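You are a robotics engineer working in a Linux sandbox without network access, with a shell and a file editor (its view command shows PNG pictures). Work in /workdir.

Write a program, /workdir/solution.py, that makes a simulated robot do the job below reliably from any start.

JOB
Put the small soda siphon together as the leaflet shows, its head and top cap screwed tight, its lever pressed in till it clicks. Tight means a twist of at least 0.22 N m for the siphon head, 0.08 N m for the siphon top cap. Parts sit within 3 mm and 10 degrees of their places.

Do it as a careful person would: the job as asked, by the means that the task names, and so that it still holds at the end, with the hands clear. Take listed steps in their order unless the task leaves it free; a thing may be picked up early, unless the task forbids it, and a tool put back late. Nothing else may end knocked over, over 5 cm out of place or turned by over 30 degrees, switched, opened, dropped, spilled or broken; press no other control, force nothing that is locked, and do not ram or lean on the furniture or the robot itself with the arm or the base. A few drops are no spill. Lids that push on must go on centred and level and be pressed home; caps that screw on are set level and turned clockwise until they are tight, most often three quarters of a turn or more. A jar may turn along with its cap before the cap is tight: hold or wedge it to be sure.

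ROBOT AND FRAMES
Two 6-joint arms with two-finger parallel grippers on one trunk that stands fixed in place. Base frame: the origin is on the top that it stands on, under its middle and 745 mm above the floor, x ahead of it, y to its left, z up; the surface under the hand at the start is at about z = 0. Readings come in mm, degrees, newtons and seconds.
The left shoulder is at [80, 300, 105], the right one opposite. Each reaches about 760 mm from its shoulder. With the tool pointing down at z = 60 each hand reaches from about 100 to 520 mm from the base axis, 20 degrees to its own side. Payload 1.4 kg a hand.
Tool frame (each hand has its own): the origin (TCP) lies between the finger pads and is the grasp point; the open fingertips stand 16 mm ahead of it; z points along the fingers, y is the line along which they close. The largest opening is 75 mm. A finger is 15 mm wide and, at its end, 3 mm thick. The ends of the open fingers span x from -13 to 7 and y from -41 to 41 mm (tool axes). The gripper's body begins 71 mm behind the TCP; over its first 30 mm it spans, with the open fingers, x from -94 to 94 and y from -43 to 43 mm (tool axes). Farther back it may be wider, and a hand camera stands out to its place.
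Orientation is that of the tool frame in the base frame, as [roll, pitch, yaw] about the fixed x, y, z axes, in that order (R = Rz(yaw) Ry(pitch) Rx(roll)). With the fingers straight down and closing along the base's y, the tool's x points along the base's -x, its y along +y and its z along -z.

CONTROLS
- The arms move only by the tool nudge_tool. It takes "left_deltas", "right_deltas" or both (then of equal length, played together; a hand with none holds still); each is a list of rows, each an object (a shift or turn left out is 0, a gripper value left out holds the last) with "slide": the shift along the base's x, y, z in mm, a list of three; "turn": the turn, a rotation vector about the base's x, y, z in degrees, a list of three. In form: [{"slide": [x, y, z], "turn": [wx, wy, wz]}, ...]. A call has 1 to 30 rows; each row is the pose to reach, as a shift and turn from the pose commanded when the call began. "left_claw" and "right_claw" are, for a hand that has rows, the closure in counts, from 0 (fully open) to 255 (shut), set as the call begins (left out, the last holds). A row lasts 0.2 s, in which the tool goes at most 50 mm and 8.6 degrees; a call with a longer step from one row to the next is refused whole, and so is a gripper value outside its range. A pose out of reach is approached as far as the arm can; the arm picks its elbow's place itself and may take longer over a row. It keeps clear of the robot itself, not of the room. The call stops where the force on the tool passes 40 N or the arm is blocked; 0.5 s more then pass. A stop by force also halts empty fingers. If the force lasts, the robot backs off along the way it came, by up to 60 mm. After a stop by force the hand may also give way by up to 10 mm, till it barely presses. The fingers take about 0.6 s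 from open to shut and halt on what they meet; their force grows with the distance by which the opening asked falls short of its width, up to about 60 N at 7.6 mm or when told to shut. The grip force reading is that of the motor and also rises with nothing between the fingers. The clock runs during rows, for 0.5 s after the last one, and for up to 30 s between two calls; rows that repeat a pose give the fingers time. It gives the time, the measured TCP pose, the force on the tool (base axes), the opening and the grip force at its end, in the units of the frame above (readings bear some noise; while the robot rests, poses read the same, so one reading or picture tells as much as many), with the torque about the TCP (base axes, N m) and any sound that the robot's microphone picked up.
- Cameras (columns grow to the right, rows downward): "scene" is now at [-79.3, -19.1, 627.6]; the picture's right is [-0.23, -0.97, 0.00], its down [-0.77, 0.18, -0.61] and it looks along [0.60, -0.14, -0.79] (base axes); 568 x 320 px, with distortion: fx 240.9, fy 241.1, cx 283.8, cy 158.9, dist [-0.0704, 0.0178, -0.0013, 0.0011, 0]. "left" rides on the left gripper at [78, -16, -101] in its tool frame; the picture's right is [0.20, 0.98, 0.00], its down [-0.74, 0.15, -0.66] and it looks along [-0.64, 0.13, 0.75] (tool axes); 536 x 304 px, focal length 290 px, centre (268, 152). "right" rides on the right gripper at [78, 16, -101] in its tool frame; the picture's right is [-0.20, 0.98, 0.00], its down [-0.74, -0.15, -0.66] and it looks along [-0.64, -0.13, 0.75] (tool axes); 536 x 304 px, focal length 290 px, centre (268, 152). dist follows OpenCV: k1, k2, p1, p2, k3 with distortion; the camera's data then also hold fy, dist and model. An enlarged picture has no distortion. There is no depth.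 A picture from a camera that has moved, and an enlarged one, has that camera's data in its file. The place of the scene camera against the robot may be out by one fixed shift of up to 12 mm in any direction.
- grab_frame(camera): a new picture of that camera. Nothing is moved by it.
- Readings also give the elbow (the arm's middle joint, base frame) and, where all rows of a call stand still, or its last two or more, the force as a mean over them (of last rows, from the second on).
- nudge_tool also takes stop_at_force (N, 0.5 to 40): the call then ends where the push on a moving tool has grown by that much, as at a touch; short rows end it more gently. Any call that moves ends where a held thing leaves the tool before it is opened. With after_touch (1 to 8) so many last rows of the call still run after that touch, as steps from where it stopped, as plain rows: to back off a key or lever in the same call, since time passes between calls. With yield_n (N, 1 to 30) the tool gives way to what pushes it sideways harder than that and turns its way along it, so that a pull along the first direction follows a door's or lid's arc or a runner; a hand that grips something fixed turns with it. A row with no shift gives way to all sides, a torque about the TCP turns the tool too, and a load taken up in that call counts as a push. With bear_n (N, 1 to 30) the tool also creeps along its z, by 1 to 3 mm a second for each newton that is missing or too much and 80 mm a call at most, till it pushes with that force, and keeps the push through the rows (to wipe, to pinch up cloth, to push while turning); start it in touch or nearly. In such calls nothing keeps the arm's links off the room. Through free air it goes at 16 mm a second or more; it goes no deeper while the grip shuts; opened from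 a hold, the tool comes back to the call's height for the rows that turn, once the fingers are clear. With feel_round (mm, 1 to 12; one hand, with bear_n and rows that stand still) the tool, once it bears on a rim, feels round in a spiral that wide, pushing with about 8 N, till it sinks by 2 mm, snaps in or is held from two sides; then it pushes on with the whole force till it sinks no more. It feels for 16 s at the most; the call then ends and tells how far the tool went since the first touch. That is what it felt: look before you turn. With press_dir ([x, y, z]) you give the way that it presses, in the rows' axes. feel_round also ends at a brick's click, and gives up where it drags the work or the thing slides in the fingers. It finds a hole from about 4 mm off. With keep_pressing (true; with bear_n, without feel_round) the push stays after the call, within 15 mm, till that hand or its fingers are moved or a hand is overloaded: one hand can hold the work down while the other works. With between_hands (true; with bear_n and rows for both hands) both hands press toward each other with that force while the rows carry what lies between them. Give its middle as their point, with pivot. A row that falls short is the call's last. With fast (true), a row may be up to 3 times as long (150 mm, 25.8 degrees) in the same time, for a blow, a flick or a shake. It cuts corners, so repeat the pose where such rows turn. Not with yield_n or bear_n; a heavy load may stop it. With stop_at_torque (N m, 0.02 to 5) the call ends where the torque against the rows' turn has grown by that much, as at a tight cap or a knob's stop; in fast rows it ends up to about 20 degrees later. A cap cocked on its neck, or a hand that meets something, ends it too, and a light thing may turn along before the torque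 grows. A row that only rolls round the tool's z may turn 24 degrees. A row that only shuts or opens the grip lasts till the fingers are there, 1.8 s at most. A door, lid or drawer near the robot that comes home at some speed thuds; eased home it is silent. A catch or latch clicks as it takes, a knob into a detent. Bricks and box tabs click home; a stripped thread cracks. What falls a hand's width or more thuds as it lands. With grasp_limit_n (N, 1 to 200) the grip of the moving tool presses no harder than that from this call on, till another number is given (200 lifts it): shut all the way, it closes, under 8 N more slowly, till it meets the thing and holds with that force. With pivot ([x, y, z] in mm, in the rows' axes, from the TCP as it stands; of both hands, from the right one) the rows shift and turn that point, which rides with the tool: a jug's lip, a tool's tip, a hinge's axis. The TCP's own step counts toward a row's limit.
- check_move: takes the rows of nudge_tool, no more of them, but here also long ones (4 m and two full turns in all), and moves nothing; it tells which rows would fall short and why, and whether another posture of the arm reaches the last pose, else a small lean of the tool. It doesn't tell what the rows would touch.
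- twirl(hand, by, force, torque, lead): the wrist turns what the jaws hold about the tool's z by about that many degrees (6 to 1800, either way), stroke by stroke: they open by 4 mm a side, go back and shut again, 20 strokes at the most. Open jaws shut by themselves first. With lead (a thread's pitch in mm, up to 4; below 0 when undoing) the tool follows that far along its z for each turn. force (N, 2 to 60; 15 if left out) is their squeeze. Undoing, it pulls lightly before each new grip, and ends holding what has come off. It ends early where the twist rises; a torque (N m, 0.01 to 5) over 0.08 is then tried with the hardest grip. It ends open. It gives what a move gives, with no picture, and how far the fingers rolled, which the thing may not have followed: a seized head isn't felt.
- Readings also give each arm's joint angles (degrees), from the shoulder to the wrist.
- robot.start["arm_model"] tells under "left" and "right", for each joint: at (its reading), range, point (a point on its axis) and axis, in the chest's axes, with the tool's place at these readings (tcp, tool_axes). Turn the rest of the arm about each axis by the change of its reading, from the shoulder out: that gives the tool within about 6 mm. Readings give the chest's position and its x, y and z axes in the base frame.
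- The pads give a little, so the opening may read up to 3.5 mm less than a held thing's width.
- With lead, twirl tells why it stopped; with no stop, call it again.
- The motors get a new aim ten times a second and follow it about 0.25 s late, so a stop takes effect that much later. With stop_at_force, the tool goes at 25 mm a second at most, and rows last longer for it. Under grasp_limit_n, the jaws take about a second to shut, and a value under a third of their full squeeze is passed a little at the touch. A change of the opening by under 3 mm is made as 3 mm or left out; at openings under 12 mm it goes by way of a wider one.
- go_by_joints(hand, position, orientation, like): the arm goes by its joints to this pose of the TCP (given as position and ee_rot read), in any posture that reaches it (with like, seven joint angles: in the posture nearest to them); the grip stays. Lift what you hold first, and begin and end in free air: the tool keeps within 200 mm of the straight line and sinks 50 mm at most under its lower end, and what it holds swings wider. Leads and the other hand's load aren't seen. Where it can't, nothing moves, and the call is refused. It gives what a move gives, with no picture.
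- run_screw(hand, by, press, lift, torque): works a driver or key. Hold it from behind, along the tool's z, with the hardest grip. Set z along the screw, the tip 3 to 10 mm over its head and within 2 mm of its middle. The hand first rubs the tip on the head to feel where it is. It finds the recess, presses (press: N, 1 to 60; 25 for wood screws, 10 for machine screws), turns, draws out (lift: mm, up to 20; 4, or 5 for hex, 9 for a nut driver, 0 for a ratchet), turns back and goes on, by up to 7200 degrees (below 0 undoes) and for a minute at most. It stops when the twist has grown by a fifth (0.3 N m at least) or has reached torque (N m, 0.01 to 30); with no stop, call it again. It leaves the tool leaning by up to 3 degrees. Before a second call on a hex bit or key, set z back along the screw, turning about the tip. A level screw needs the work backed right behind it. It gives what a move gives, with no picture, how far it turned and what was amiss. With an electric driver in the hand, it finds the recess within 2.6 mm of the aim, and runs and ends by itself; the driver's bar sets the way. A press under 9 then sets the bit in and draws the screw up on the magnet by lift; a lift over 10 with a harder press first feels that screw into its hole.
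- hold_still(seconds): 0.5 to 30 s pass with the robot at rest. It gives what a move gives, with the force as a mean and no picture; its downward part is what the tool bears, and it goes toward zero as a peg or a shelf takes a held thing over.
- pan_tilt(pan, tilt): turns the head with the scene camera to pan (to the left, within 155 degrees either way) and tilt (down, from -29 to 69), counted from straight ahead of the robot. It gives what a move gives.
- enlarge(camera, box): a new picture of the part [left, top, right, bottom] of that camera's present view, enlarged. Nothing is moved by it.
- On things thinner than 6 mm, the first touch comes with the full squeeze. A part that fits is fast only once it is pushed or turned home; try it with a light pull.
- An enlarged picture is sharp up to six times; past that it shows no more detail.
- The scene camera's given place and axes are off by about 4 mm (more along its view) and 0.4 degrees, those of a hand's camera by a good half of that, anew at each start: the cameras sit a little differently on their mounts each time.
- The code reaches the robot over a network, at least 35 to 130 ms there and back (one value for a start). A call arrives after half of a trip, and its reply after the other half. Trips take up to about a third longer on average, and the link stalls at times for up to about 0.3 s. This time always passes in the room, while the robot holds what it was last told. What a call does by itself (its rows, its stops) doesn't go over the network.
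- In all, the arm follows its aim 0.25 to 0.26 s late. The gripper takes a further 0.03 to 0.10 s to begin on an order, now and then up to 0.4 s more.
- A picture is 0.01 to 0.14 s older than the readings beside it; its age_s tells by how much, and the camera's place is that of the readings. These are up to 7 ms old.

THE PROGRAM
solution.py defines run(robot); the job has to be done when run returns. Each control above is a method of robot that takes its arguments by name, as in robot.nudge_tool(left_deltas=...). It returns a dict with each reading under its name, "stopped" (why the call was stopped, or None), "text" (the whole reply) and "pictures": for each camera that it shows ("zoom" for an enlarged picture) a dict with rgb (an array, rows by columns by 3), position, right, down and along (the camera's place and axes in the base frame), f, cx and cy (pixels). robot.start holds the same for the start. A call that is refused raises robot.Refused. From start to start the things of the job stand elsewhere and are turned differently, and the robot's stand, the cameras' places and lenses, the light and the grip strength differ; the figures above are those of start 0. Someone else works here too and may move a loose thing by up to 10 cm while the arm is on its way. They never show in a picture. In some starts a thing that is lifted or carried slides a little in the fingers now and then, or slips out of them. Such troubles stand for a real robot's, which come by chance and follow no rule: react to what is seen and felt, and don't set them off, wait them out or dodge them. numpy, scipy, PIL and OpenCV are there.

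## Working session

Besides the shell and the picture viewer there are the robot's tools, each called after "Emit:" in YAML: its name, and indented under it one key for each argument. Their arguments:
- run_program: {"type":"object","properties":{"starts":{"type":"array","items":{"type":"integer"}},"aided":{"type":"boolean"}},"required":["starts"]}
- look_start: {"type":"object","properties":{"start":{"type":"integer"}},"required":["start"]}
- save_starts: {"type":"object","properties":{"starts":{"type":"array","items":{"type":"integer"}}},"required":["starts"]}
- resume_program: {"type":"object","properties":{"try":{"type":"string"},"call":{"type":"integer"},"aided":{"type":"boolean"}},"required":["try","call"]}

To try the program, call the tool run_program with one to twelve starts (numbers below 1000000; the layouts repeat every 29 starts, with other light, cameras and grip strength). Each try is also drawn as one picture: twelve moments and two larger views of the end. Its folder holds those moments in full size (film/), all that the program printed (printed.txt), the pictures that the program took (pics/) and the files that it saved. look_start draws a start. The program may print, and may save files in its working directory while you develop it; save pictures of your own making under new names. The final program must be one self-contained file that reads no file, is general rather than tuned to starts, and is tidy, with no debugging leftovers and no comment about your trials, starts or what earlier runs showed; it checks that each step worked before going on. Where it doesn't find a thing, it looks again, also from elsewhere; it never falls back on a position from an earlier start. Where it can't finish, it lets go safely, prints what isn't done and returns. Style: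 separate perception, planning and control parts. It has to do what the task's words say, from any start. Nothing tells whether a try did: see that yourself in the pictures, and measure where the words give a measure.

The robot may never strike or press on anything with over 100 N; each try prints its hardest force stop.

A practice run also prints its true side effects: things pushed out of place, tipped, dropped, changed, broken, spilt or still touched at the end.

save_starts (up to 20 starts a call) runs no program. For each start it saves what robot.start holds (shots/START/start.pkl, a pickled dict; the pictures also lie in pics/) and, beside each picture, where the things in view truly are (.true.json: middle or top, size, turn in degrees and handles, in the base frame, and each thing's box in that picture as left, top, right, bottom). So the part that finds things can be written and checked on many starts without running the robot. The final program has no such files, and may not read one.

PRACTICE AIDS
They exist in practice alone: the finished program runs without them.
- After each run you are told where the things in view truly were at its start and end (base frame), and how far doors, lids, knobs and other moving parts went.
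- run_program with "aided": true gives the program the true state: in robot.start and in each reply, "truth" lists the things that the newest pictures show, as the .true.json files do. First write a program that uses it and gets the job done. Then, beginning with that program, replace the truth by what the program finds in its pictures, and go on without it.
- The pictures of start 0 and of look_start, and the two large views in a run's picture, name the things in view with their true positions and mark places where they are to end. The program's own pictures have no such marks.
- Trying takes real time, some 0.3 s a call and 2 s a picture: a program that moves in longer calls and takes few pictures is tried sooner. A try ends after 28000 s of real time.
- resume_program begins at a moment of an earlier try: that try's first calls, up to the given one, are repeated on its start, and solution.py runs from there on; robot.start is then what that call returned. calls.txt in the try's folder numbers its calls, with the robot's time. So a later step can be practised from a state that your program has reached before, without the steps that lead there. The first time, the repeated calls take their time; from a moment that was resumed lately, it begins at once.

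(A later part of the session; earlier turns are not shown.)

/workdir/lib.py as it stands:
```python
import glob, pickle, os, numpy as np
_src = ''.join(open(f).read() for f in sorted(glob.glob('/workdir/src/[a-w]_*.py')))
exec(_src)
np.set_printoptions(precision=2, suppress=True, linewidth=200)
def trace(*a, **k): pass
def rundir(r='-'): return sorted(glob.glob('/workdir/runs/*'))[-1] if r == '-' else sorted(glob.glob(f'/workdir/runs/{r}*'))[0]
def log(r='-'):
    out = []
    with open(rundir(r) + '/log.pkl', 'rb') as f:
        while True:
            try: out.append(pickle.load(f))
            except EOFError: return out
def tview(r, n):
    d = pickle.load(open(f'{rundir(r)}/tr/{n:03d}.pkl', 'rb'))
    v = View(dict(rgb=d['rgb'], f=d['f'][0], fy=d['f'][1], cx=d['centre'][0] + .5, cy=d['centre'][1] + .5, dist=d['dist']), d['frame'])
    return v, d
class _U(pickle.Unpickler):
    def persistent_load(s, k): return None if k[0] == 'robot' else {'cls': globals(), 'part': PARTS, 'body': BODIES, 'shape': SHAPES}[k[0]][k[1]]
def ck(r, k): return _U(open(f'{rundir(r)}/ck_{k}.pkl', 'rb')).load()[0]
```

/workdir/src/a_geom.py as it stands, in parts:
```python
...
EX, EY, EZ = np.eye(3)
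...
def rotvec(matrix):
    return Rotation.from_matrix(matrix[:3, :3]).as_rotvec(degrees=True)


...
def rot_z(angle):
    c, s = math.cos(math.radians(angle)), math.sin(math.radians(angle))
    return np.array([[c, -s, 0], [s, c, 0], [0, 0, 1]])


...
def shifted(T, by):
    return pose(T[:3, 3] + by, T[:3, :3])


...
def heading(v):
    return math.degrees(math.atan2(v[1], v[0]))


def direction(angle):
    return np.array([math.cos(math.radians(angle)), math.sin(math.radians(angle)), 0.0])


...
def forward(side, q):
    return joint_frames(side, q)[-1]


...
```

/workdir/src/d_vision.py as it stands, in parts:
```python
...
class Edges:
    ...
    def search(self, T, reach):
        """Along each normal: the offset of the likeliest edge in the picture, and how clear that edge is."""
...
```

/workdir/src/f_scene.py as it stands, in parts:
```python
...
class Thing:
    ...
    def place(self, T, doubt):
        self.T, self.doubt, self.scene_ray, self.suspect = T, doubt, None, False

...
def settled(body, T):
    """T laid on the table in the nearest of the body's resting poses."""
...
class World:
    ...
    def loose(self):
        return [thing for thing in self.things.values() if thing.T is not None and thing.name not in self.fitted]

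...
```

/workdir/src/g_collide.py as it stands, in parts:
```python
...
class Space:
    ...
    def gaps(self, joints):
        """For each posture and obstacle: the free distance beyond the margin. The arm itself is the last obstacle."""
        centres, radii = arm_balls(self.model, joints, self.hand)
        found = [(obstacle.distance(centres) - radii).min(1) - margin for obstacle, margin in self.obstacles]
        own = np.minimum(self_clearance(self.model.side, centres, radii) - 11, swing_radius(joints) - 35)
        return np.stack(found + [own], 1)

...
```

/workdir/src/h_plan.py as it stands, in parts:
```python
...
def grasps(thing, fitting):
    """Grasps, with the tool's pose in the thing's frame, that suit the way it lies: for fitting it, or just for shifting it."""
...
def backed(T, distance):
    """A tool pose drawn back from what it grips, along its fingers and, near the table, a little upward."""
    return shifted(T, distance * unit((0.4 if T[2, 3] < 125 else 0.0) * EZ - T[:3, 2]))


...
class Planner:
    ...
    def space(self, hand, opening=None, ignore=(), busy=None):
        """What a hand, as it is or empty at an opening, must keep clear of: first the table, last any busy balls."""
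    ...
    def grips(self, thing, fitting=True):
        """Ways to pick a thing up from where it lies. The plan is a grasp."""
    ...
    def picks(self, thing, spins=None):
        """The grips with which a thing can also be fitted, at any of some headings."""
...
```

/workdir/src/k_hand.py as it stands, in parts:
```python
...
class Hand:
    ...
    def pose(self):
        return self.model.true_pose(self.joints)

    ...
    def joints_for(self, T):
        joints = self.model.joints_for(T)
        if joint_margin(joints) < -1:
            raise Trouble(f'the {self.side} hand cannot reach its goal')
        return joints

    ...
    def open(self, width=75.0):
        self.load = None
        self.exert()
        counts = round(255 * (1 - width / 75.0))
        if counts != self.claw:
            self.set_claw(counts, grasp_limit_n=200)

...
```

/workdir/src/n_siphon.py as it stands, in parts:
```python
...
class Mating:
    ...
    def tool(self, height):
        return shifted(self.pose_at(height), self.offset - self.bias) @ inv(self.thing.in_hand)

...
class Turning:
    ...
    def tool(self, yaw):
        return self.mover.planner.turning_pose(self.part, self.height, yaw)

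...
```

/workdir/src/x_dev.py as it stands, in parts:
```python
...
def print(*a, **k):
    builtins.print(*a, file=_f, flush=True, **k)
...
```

View /workdir/tmp/a.png

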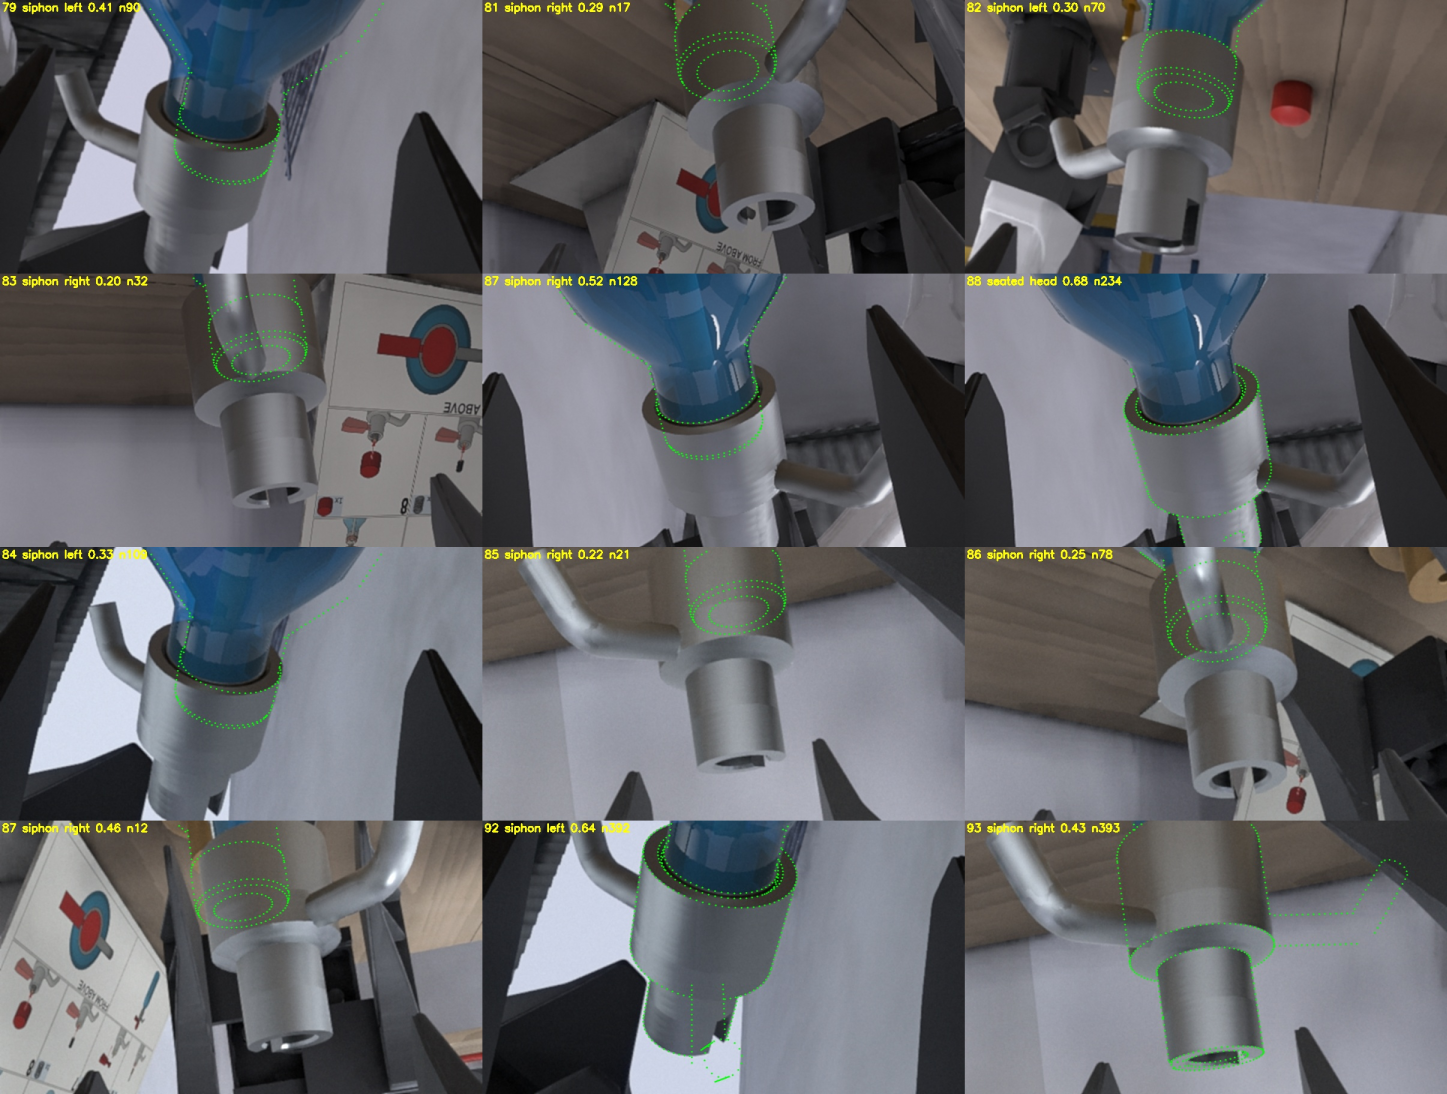

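```bash
cd /workdir && cat > t1.py <<'E'
from lib import *
for s in (1, 3, 4, 5, 6, 8, 9, 10, 11):
    L = log(f'052_start{s}')
    for i, l in enumerate(L):
        if l['o'].get('grasp_limit_n') == 40:
            side = l['side']; mine = [k for k in range(i, len(L)) if L[k]['side'] == side]
            j = next((b for a, b in zip(mine, mine[1:]) if b - a > 1), None)
            if j is None: continue
            a = [k for k in mine if k < j][-1]
            T0, T1, T2 = forward(side, L[a]['q']), forward(side, L[j]['q0']), forward(side, L[j]['q'])
            print(s, side, 't', L[a]['t'], L[j]['t'], 'close', (T0 - forward(side, l['q0']))[:3, 3], 'drift', (T1 - T0)[:3, 3], rotvec(T1[:3, :3] @ T0[:3, :3].T), 'relax', (T2 - T1)[:3, 3])
E
python3 t1.py
```

```text
1 right t 303.2 512.0 close [ 0.7 -0.1  0.4] drift [ 6.9 -5.4 -0.1] [ 0.43  1.42 -2.77] relax [ 3.2 -2.5  0.2]
1 right t 545.4 595.9 close [-0.6  1.  -0. ] drift [ 1.3  0.2 -0.2] [-0.1   0.03 -0.7 ] relax [-0.1  0.3 -0. ]
3 left t 234.8 423.8 close [ 0.3 -0.6  2.3] drift [-6.2 -0.5 -0.8] [ 0.03 -0.1  -2.2 ] relax [-0.7  0.1  0.3]
3 right t 458.5 506.3 close [ 0.2  0.2 -0.2] drift [3.8 0.2 0.2] [-0.03 -0.08 -1.2 ] relax [ 0.1  0.4 -0.1]
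3 right t 786.5 998.8 close [ 1.7 -0.7  0.3] drift [0.3 1.7 0.6] [ 0.08  0.2  -0.51] relax [0.3 0.2 0. ]
3 right t 1014.6 1031.3 close [0.7 1.  0.4] drift [0.  0.  0.1] [-0.02 -0.07  0.  ] relax [-0. -0. -0.]
3 right t 1047.1 1097.9 close [-0.4  1.3  0.5] drift [1.3 2.2 0.9] [ 0.09  0.23 -0.91] relax [0.3 0.8 0. ]
3 right t 1116.9 1148.3 close [-0.2  1.9  0.1] drift [0.5 2.6 0.6] [-0.06  0.11 -0.8 ] relax [0.7 2.1 0.2]
3 right t 1165.5 1180.5 close [-0.4  3.2  0.9] drift [-0.3  0.7  0.2] [-0.01 -0.24  0.01] relax [0.5 2.6 0.3]
3 right t 1198.6 1213.5 close [-1.9  2.5  0.5] drift [0.1 0.5 0.1] [ 0.03 -0.16 -0.09] relax [0.3 2.1 0.2]
4 left t 227.4 422.9 close [0.8 0.  0.6] drift [-6.2 -0.8  0.3] [-0.19  0.22 -1.88] relax [-0.8 -0.2  0.4]
4 left t 444.8 493.8 close [-0.5 -0.6  1.8] drift [-6.4 -0.9  0.1] [-0.24  0.29 -1.87] relax [-0.7 -0.4  0.5]
4 left t 871.2 1110.1 close [ 0.1 -0.8  0.7] drift [-8.  -2.2  1.7] [-0.58 -2.44 -3.61] relax [-6.2 -1.3  1.5]
4 right t 1130.9 1137.0 close [-1.  -0.5  0. ] drift [-0.2  0.3  0.1] [ 0.   -0.02  0.1 ] relax [-0.7 -0.4  0.3]
4 right t 1153.8 1198.8 close [-2.8  0.6  0.2] drift [ 0.6 -0.1  0. ] [-0.13  0.2  -0.41] relax [-1.3  0.1  0.2]
5 left t 336.7 535.1 close [ 0.6 -0.   0.2] drift [-7.   0.3 -0.4] [-0.02  0.28 -2.29] relax [-0.9  0.1 -0. ]
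6 right t 332.6 528.6 close [0.4 0.3 0.3] drift [ 1.8 -0.8  0.7] [-0.02 -0.11 -0.6 ] relax [ 0.7 -0.4 -0.2]
6 right t 876.0 1105.2 close [1.3 0.3 0.6] drift [0.5 0.4 0.1] [0.05 0.21 0.19] relax [ 0.3  0.1 -0.1]
8 right t 286.2 482.0 close [-1.3  0.3  0.5] drift [ 1.9 -0.6 -0.2] [-0.01 -0.03 -1.  ] relax [ 0.2 -0.1 -0. ]
8 right t 806.9 1025.8 close [-0.7  0.6 -0.1] drift [-0.2 -0.2 -0.2] [ 0.14  0.12 -0.01] relax [ 0.2 -0.1  0. ]
9 right t 264.0 462.1 close [ 1.7 -0.9  0.6] drift [-0.   0.7  0.4] [ 0.07  0.34 -0.42] relax [-0.3  0.3 -0.1]
9 left t 821.0 1038.8 close [ 0.1 -0.2 -0.3] drift [-2.6  0.3  0.5] [-0.17 -0.19 -1.31] relax [-2.2 -0.4  0.4]
9 left t 1053.7 1201.2 close [-0.7 -1.   2.1] drift [-8.  -3.   1.1] [-0.14 -1.34 -3.07] relax [-5.4 -1.9  1.4]
9 left t 1228.0 1346.5 close [-0.5 -0.1  0. ] drift [-3.9 -0.9 -0.1] [ 0.08  0.66 -0.87] relax [-1.8 -0.   0.2]
9 left t 1360.7 1427.8 close [1.3 0.4 0.5] drift [-1.8  0.1 -0.2] [0.1  0.45 0.03] relax [-0.5  0.   0.3]
9 left t 1451.8 1467.8 close [ 0.4  0.9 -0. ] drift [ 1.   3.  -0.1] [-0.34  0.1   1.02] relax [-0.5  0.6  0.2]
10 right t 260.1 451.2 close [ 0.1 -0.1  0. ] drift [ 1.5  0.2 -0.2] [-0.08  0.07 -0.9 ] relax [-0.   0.1 -0. ]
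10 right t 803.6 1015.5 close [ 0.9 -0.9 -0.3] drift [0.6 0.5 0.1] [0.09 0.05 0.2 ] relax [ 0.2 -0.1 -0. ]
11 right t 242.3 435.9 close [ 0.5 -0.   1.3] drift [1.9 0.4 0.2] [-0.    0.21 -0.61] relax [ 0.   0.2 -0. ]
11 right t 467.8 517.2 close [ 0.8 -0.3 -0.1] drift [1.6 0.4 0.2] [ 0.01  0.13 -0.51] relax [-0.5  0.5  0. ]
11 right t 978.6 1187.6 close [ 0.5 -0.   0.2] drift [ 0.4  0.3 -0. ] [ 0.11  0.17 -0.21] relax [ 0. -0.  0.]
```

```bash
cd /workdir && grep -n "examine lever" runs/052_start1/out.txt | tail -3 | cut -c1-120; grep -n "examine lever" runs/052_start5/out.txt | tail -3 | cut -c1-120; cat > t1.py <<'E'
from lib import *
import re
for run in ('052_start1', '052_start5'):
    m = ck(run, 7); P = m.planner; w = m.world; th = w.things['lever']
    n = max((float(l.split()[5]), int(l.split()[1])) if 0 else (int(l.split()[1]),) for l in open(rundir(run) + '/out.txt') if 'examine lever' in l and float(l.split()[5]) > 0.45)[0]
    T = settled(th.body, tview(run, n)[1]['fit'][1]); print(run, n, 'site', P.site, 'lever', T[:3, 3], heading(T[:3, 0]), 'was', th.T is not None and th.T[:3, 3], [(t.name, t.T[:2, 3].round()) for t in w.loose()])
    th.place(T, 6)
    for hand in m.hands.values():
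        sp = P.space(hand, th.part.opening, ('lever',)); names = [type(o).__name__ for o, _ in sp.obstacles] + ['self']
        for g in grasps(th, False):
            Tt = T @ g.tool; poses = [Tt, backed(Tt, 25), backed(Tt, 50), shifted(Tt, EZ * 25)]
            qs = np.array([hand.model.joints_for(p) for p in poses]); mg = min(map(joint_margin, qs))
            if mg > -3:
                gp = sp.gaps(qs).min(0)
                if gp[0] > -3: print(' ', hand.side, g.lean, round(heading(g.tool[:3, 1])), 'margin', round(mg), 'table', gp[0].round(), [(k, names[k], round(gp[k])) for k in range(1, len(gp)) if gp[k] < 3])
E
python3 t1.py; grep -n "def hand_rotation" -A8 src/a_geom.py; grep -n "JOINT_LOW\|JOINT_HIGH" src/a_geom.py | head -3
```

```text
10:  # 9 examine lever c1.00 0.73 n102 [148.35 -73.5   -0.19] axis [-0.37  0.28]
249:  # 120 examine lever c1.00 0.62 n60 [ 73.01 -90.66   6.78] axis [6.15 0.83]
10:  # 9 examine lever c0.13 0.39 n64 [809.86 667.16  -0.1 ] axis [-0.06 -0.13]
11:  # 10 examine lever c0.00 0.39 n54 [1035.66  834.65   -0.24] axis [-0.1 -0.2]
22:  # 21 examine lever c0.99 0.38 n60 [775.38 630.82  -0.18] axis [0.07 0.19]
052_start1 120 site [316.32 -13.91   0.  ] lever [ 73.01 -90.69   6.7 ] 13.323526276149517 was [151.67 -72.69   0.  ] [('bottle', array([316., -14.])), ('stand', array([536., 289.])), ('cap', array([107.,  50.])), ('lever', array([152., -73.])), ('spring', array([410., 190.]))]
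124:def hand_rotation(yaw, lean):
125-    """Fingers that close level and lean from straight down toward the heading yaw."""
126-    return rot_z(yaw) @ rot_y(180.0 - lean)
127-
128-
129-# =====================================================================================
130-# Kinematics: joints are (swing, shoulder, elbow, wrist pitch, wrist yaw, roll)
131-# =====================================================================================
132-
137:JOINT_LOW = np.array([-148.0, -88.0, 2.0, -88.0, -88.0, -118.0])
138:JOINT_HIGH = np.array([148.0, 118.0, 175.0, 88.0, 88.0, 118.0])
190:    return float(min(np.min(q - JOINT_LOW), np.min(JOINT_HIGH - q), q[2] - FOREARM_BEND - 12.0))Traceback (most recent call last):
  File "/workdir/t1.py", line 5, in <module>
    n = max((float(l.split()[5]), int(l.split()[1])) if 0 else (int(l.split()[1]),) for l in open(rundir(run) + '/out.txt') if 'examine lever' in l and float(l.split()[5]) > 0.45)[0]
        ~~~^^^^^^^^^^^^^^^^^^^^^^^^^^^^^^^^^^^^^^^^^^^^^^^^^^^^^^^^^^^^^^^^^^^^^^^^^^^^^^^^^^^^^^^^^^^^^^^^^^^^^^^^^^^^^^^^^^^^^^^^^^^^^^^^^^^^^^^^^^^^^^^^^^^^^^^^^^^^^^^^^^^^^^^^
ValueError: max() iterable argument is empty
```

```bash
cd /workdir && cat > t1.py <<'E'
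from lib import *
import time
m = ck('052_start1', 7); P = m.planner; w = m.world; th = w.things['lever']
for yaw in (13, 60, 100, 193):
    T = pose(np.array([102, -84, 0]) - 31 * direction(yaw), rot_z(yaw)); th.place(T, 6)
    g = P.grips(th, False); p = P.picks(th)
    print(yaw, len(g), [(o.hand.side, o.plan.lean, round(o.merit)) for o in g[:4]], len(p), [(o.hand.side, o.plan.lean, round(o.merit)) for o in p[:3]])
E
python3 t1.py
cat > t2.py <<'E'
import glob,re,collections,numpy as np
d=collections.defaultdict(list)
for f in sorted(glob.glob('runs/052_*/out.txt')):
    best={}
    for l in open(f):
        if 'STEP 1' in l: break
        m=re.search(r'examine (\w+) c([\d.]+) ([\d.]+) n(\d+)',l)
        if m: best[m[1]]=max(best.get(m[1],0),float(m[3])*min(1,.3+float(m[2]))*min(1,int(m[4])/20))
    for k,v in best.items(): d[k].append(round(v,2))
for k,v in d.items(): print(k,sorted(v))
E
python3 t2.py
```

```text
13 14 [('left', -16, 32), ('left', -8, 32), ('left', 0, 32), ('right', 8, 31)] 2 [('left', 36, 37), ('left', 41, 28)]
60 10 [('right', 0, 32), ('right', -8, 32), ('right', 8, 31), ('left', 40, 31)] 3 [('left', 36, 43), ('left', 41, 42), ('left', 47, 40)]
100 0 [] 0 []
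193 13 [('left', -16, 32), ('left', -8, 32), ('left', 0, 32), ('right', 8, 32)] 1 [('left', 36, 35)]
bottle [0.4, 0.5, 0.51, 0.52, 0.55, 0.62, 0.66, 0.66, 0.67, 0.73]
stand [0.44, 0.45, 0.46, 0.48, 0.48, 0.49, 0.51, 0.52, 0.52, 0.54]
tube [0.55, 0.67, 0.68, 0.68, 0.69, 0.69, 0.72, 0.74, 0.74, 0.79]
head [0.39, 0.49, 0.59, 0.64, 0.65, 0.66, 0.68, 0.68, 0.71, 0.74]
cap [0.63, 0.71, 0.81, 0.82, 0.82, 0.85, 0.85, 0.89, 0.9, 0.9]
lever [0.38, 0.7, 0.72, 0.73, 0.73, 0.77, 0.78, 0.79, 0.79, 0.81]
seal [0.73, 0.75, 0.76, 0.78, 0.81, 0.81, 0.85, 0.86, 0.86, 0.9]
plunger [0.73, 0.78, 0.81, 0.81, 0.82, 0.82, 0.82, 0.84, 0.84, 0.85]
spring [0.52, 0.55, 0.55, 0.56, 0.58, 0.58, 0.58, 0.59, 0.62, 0.66]
```

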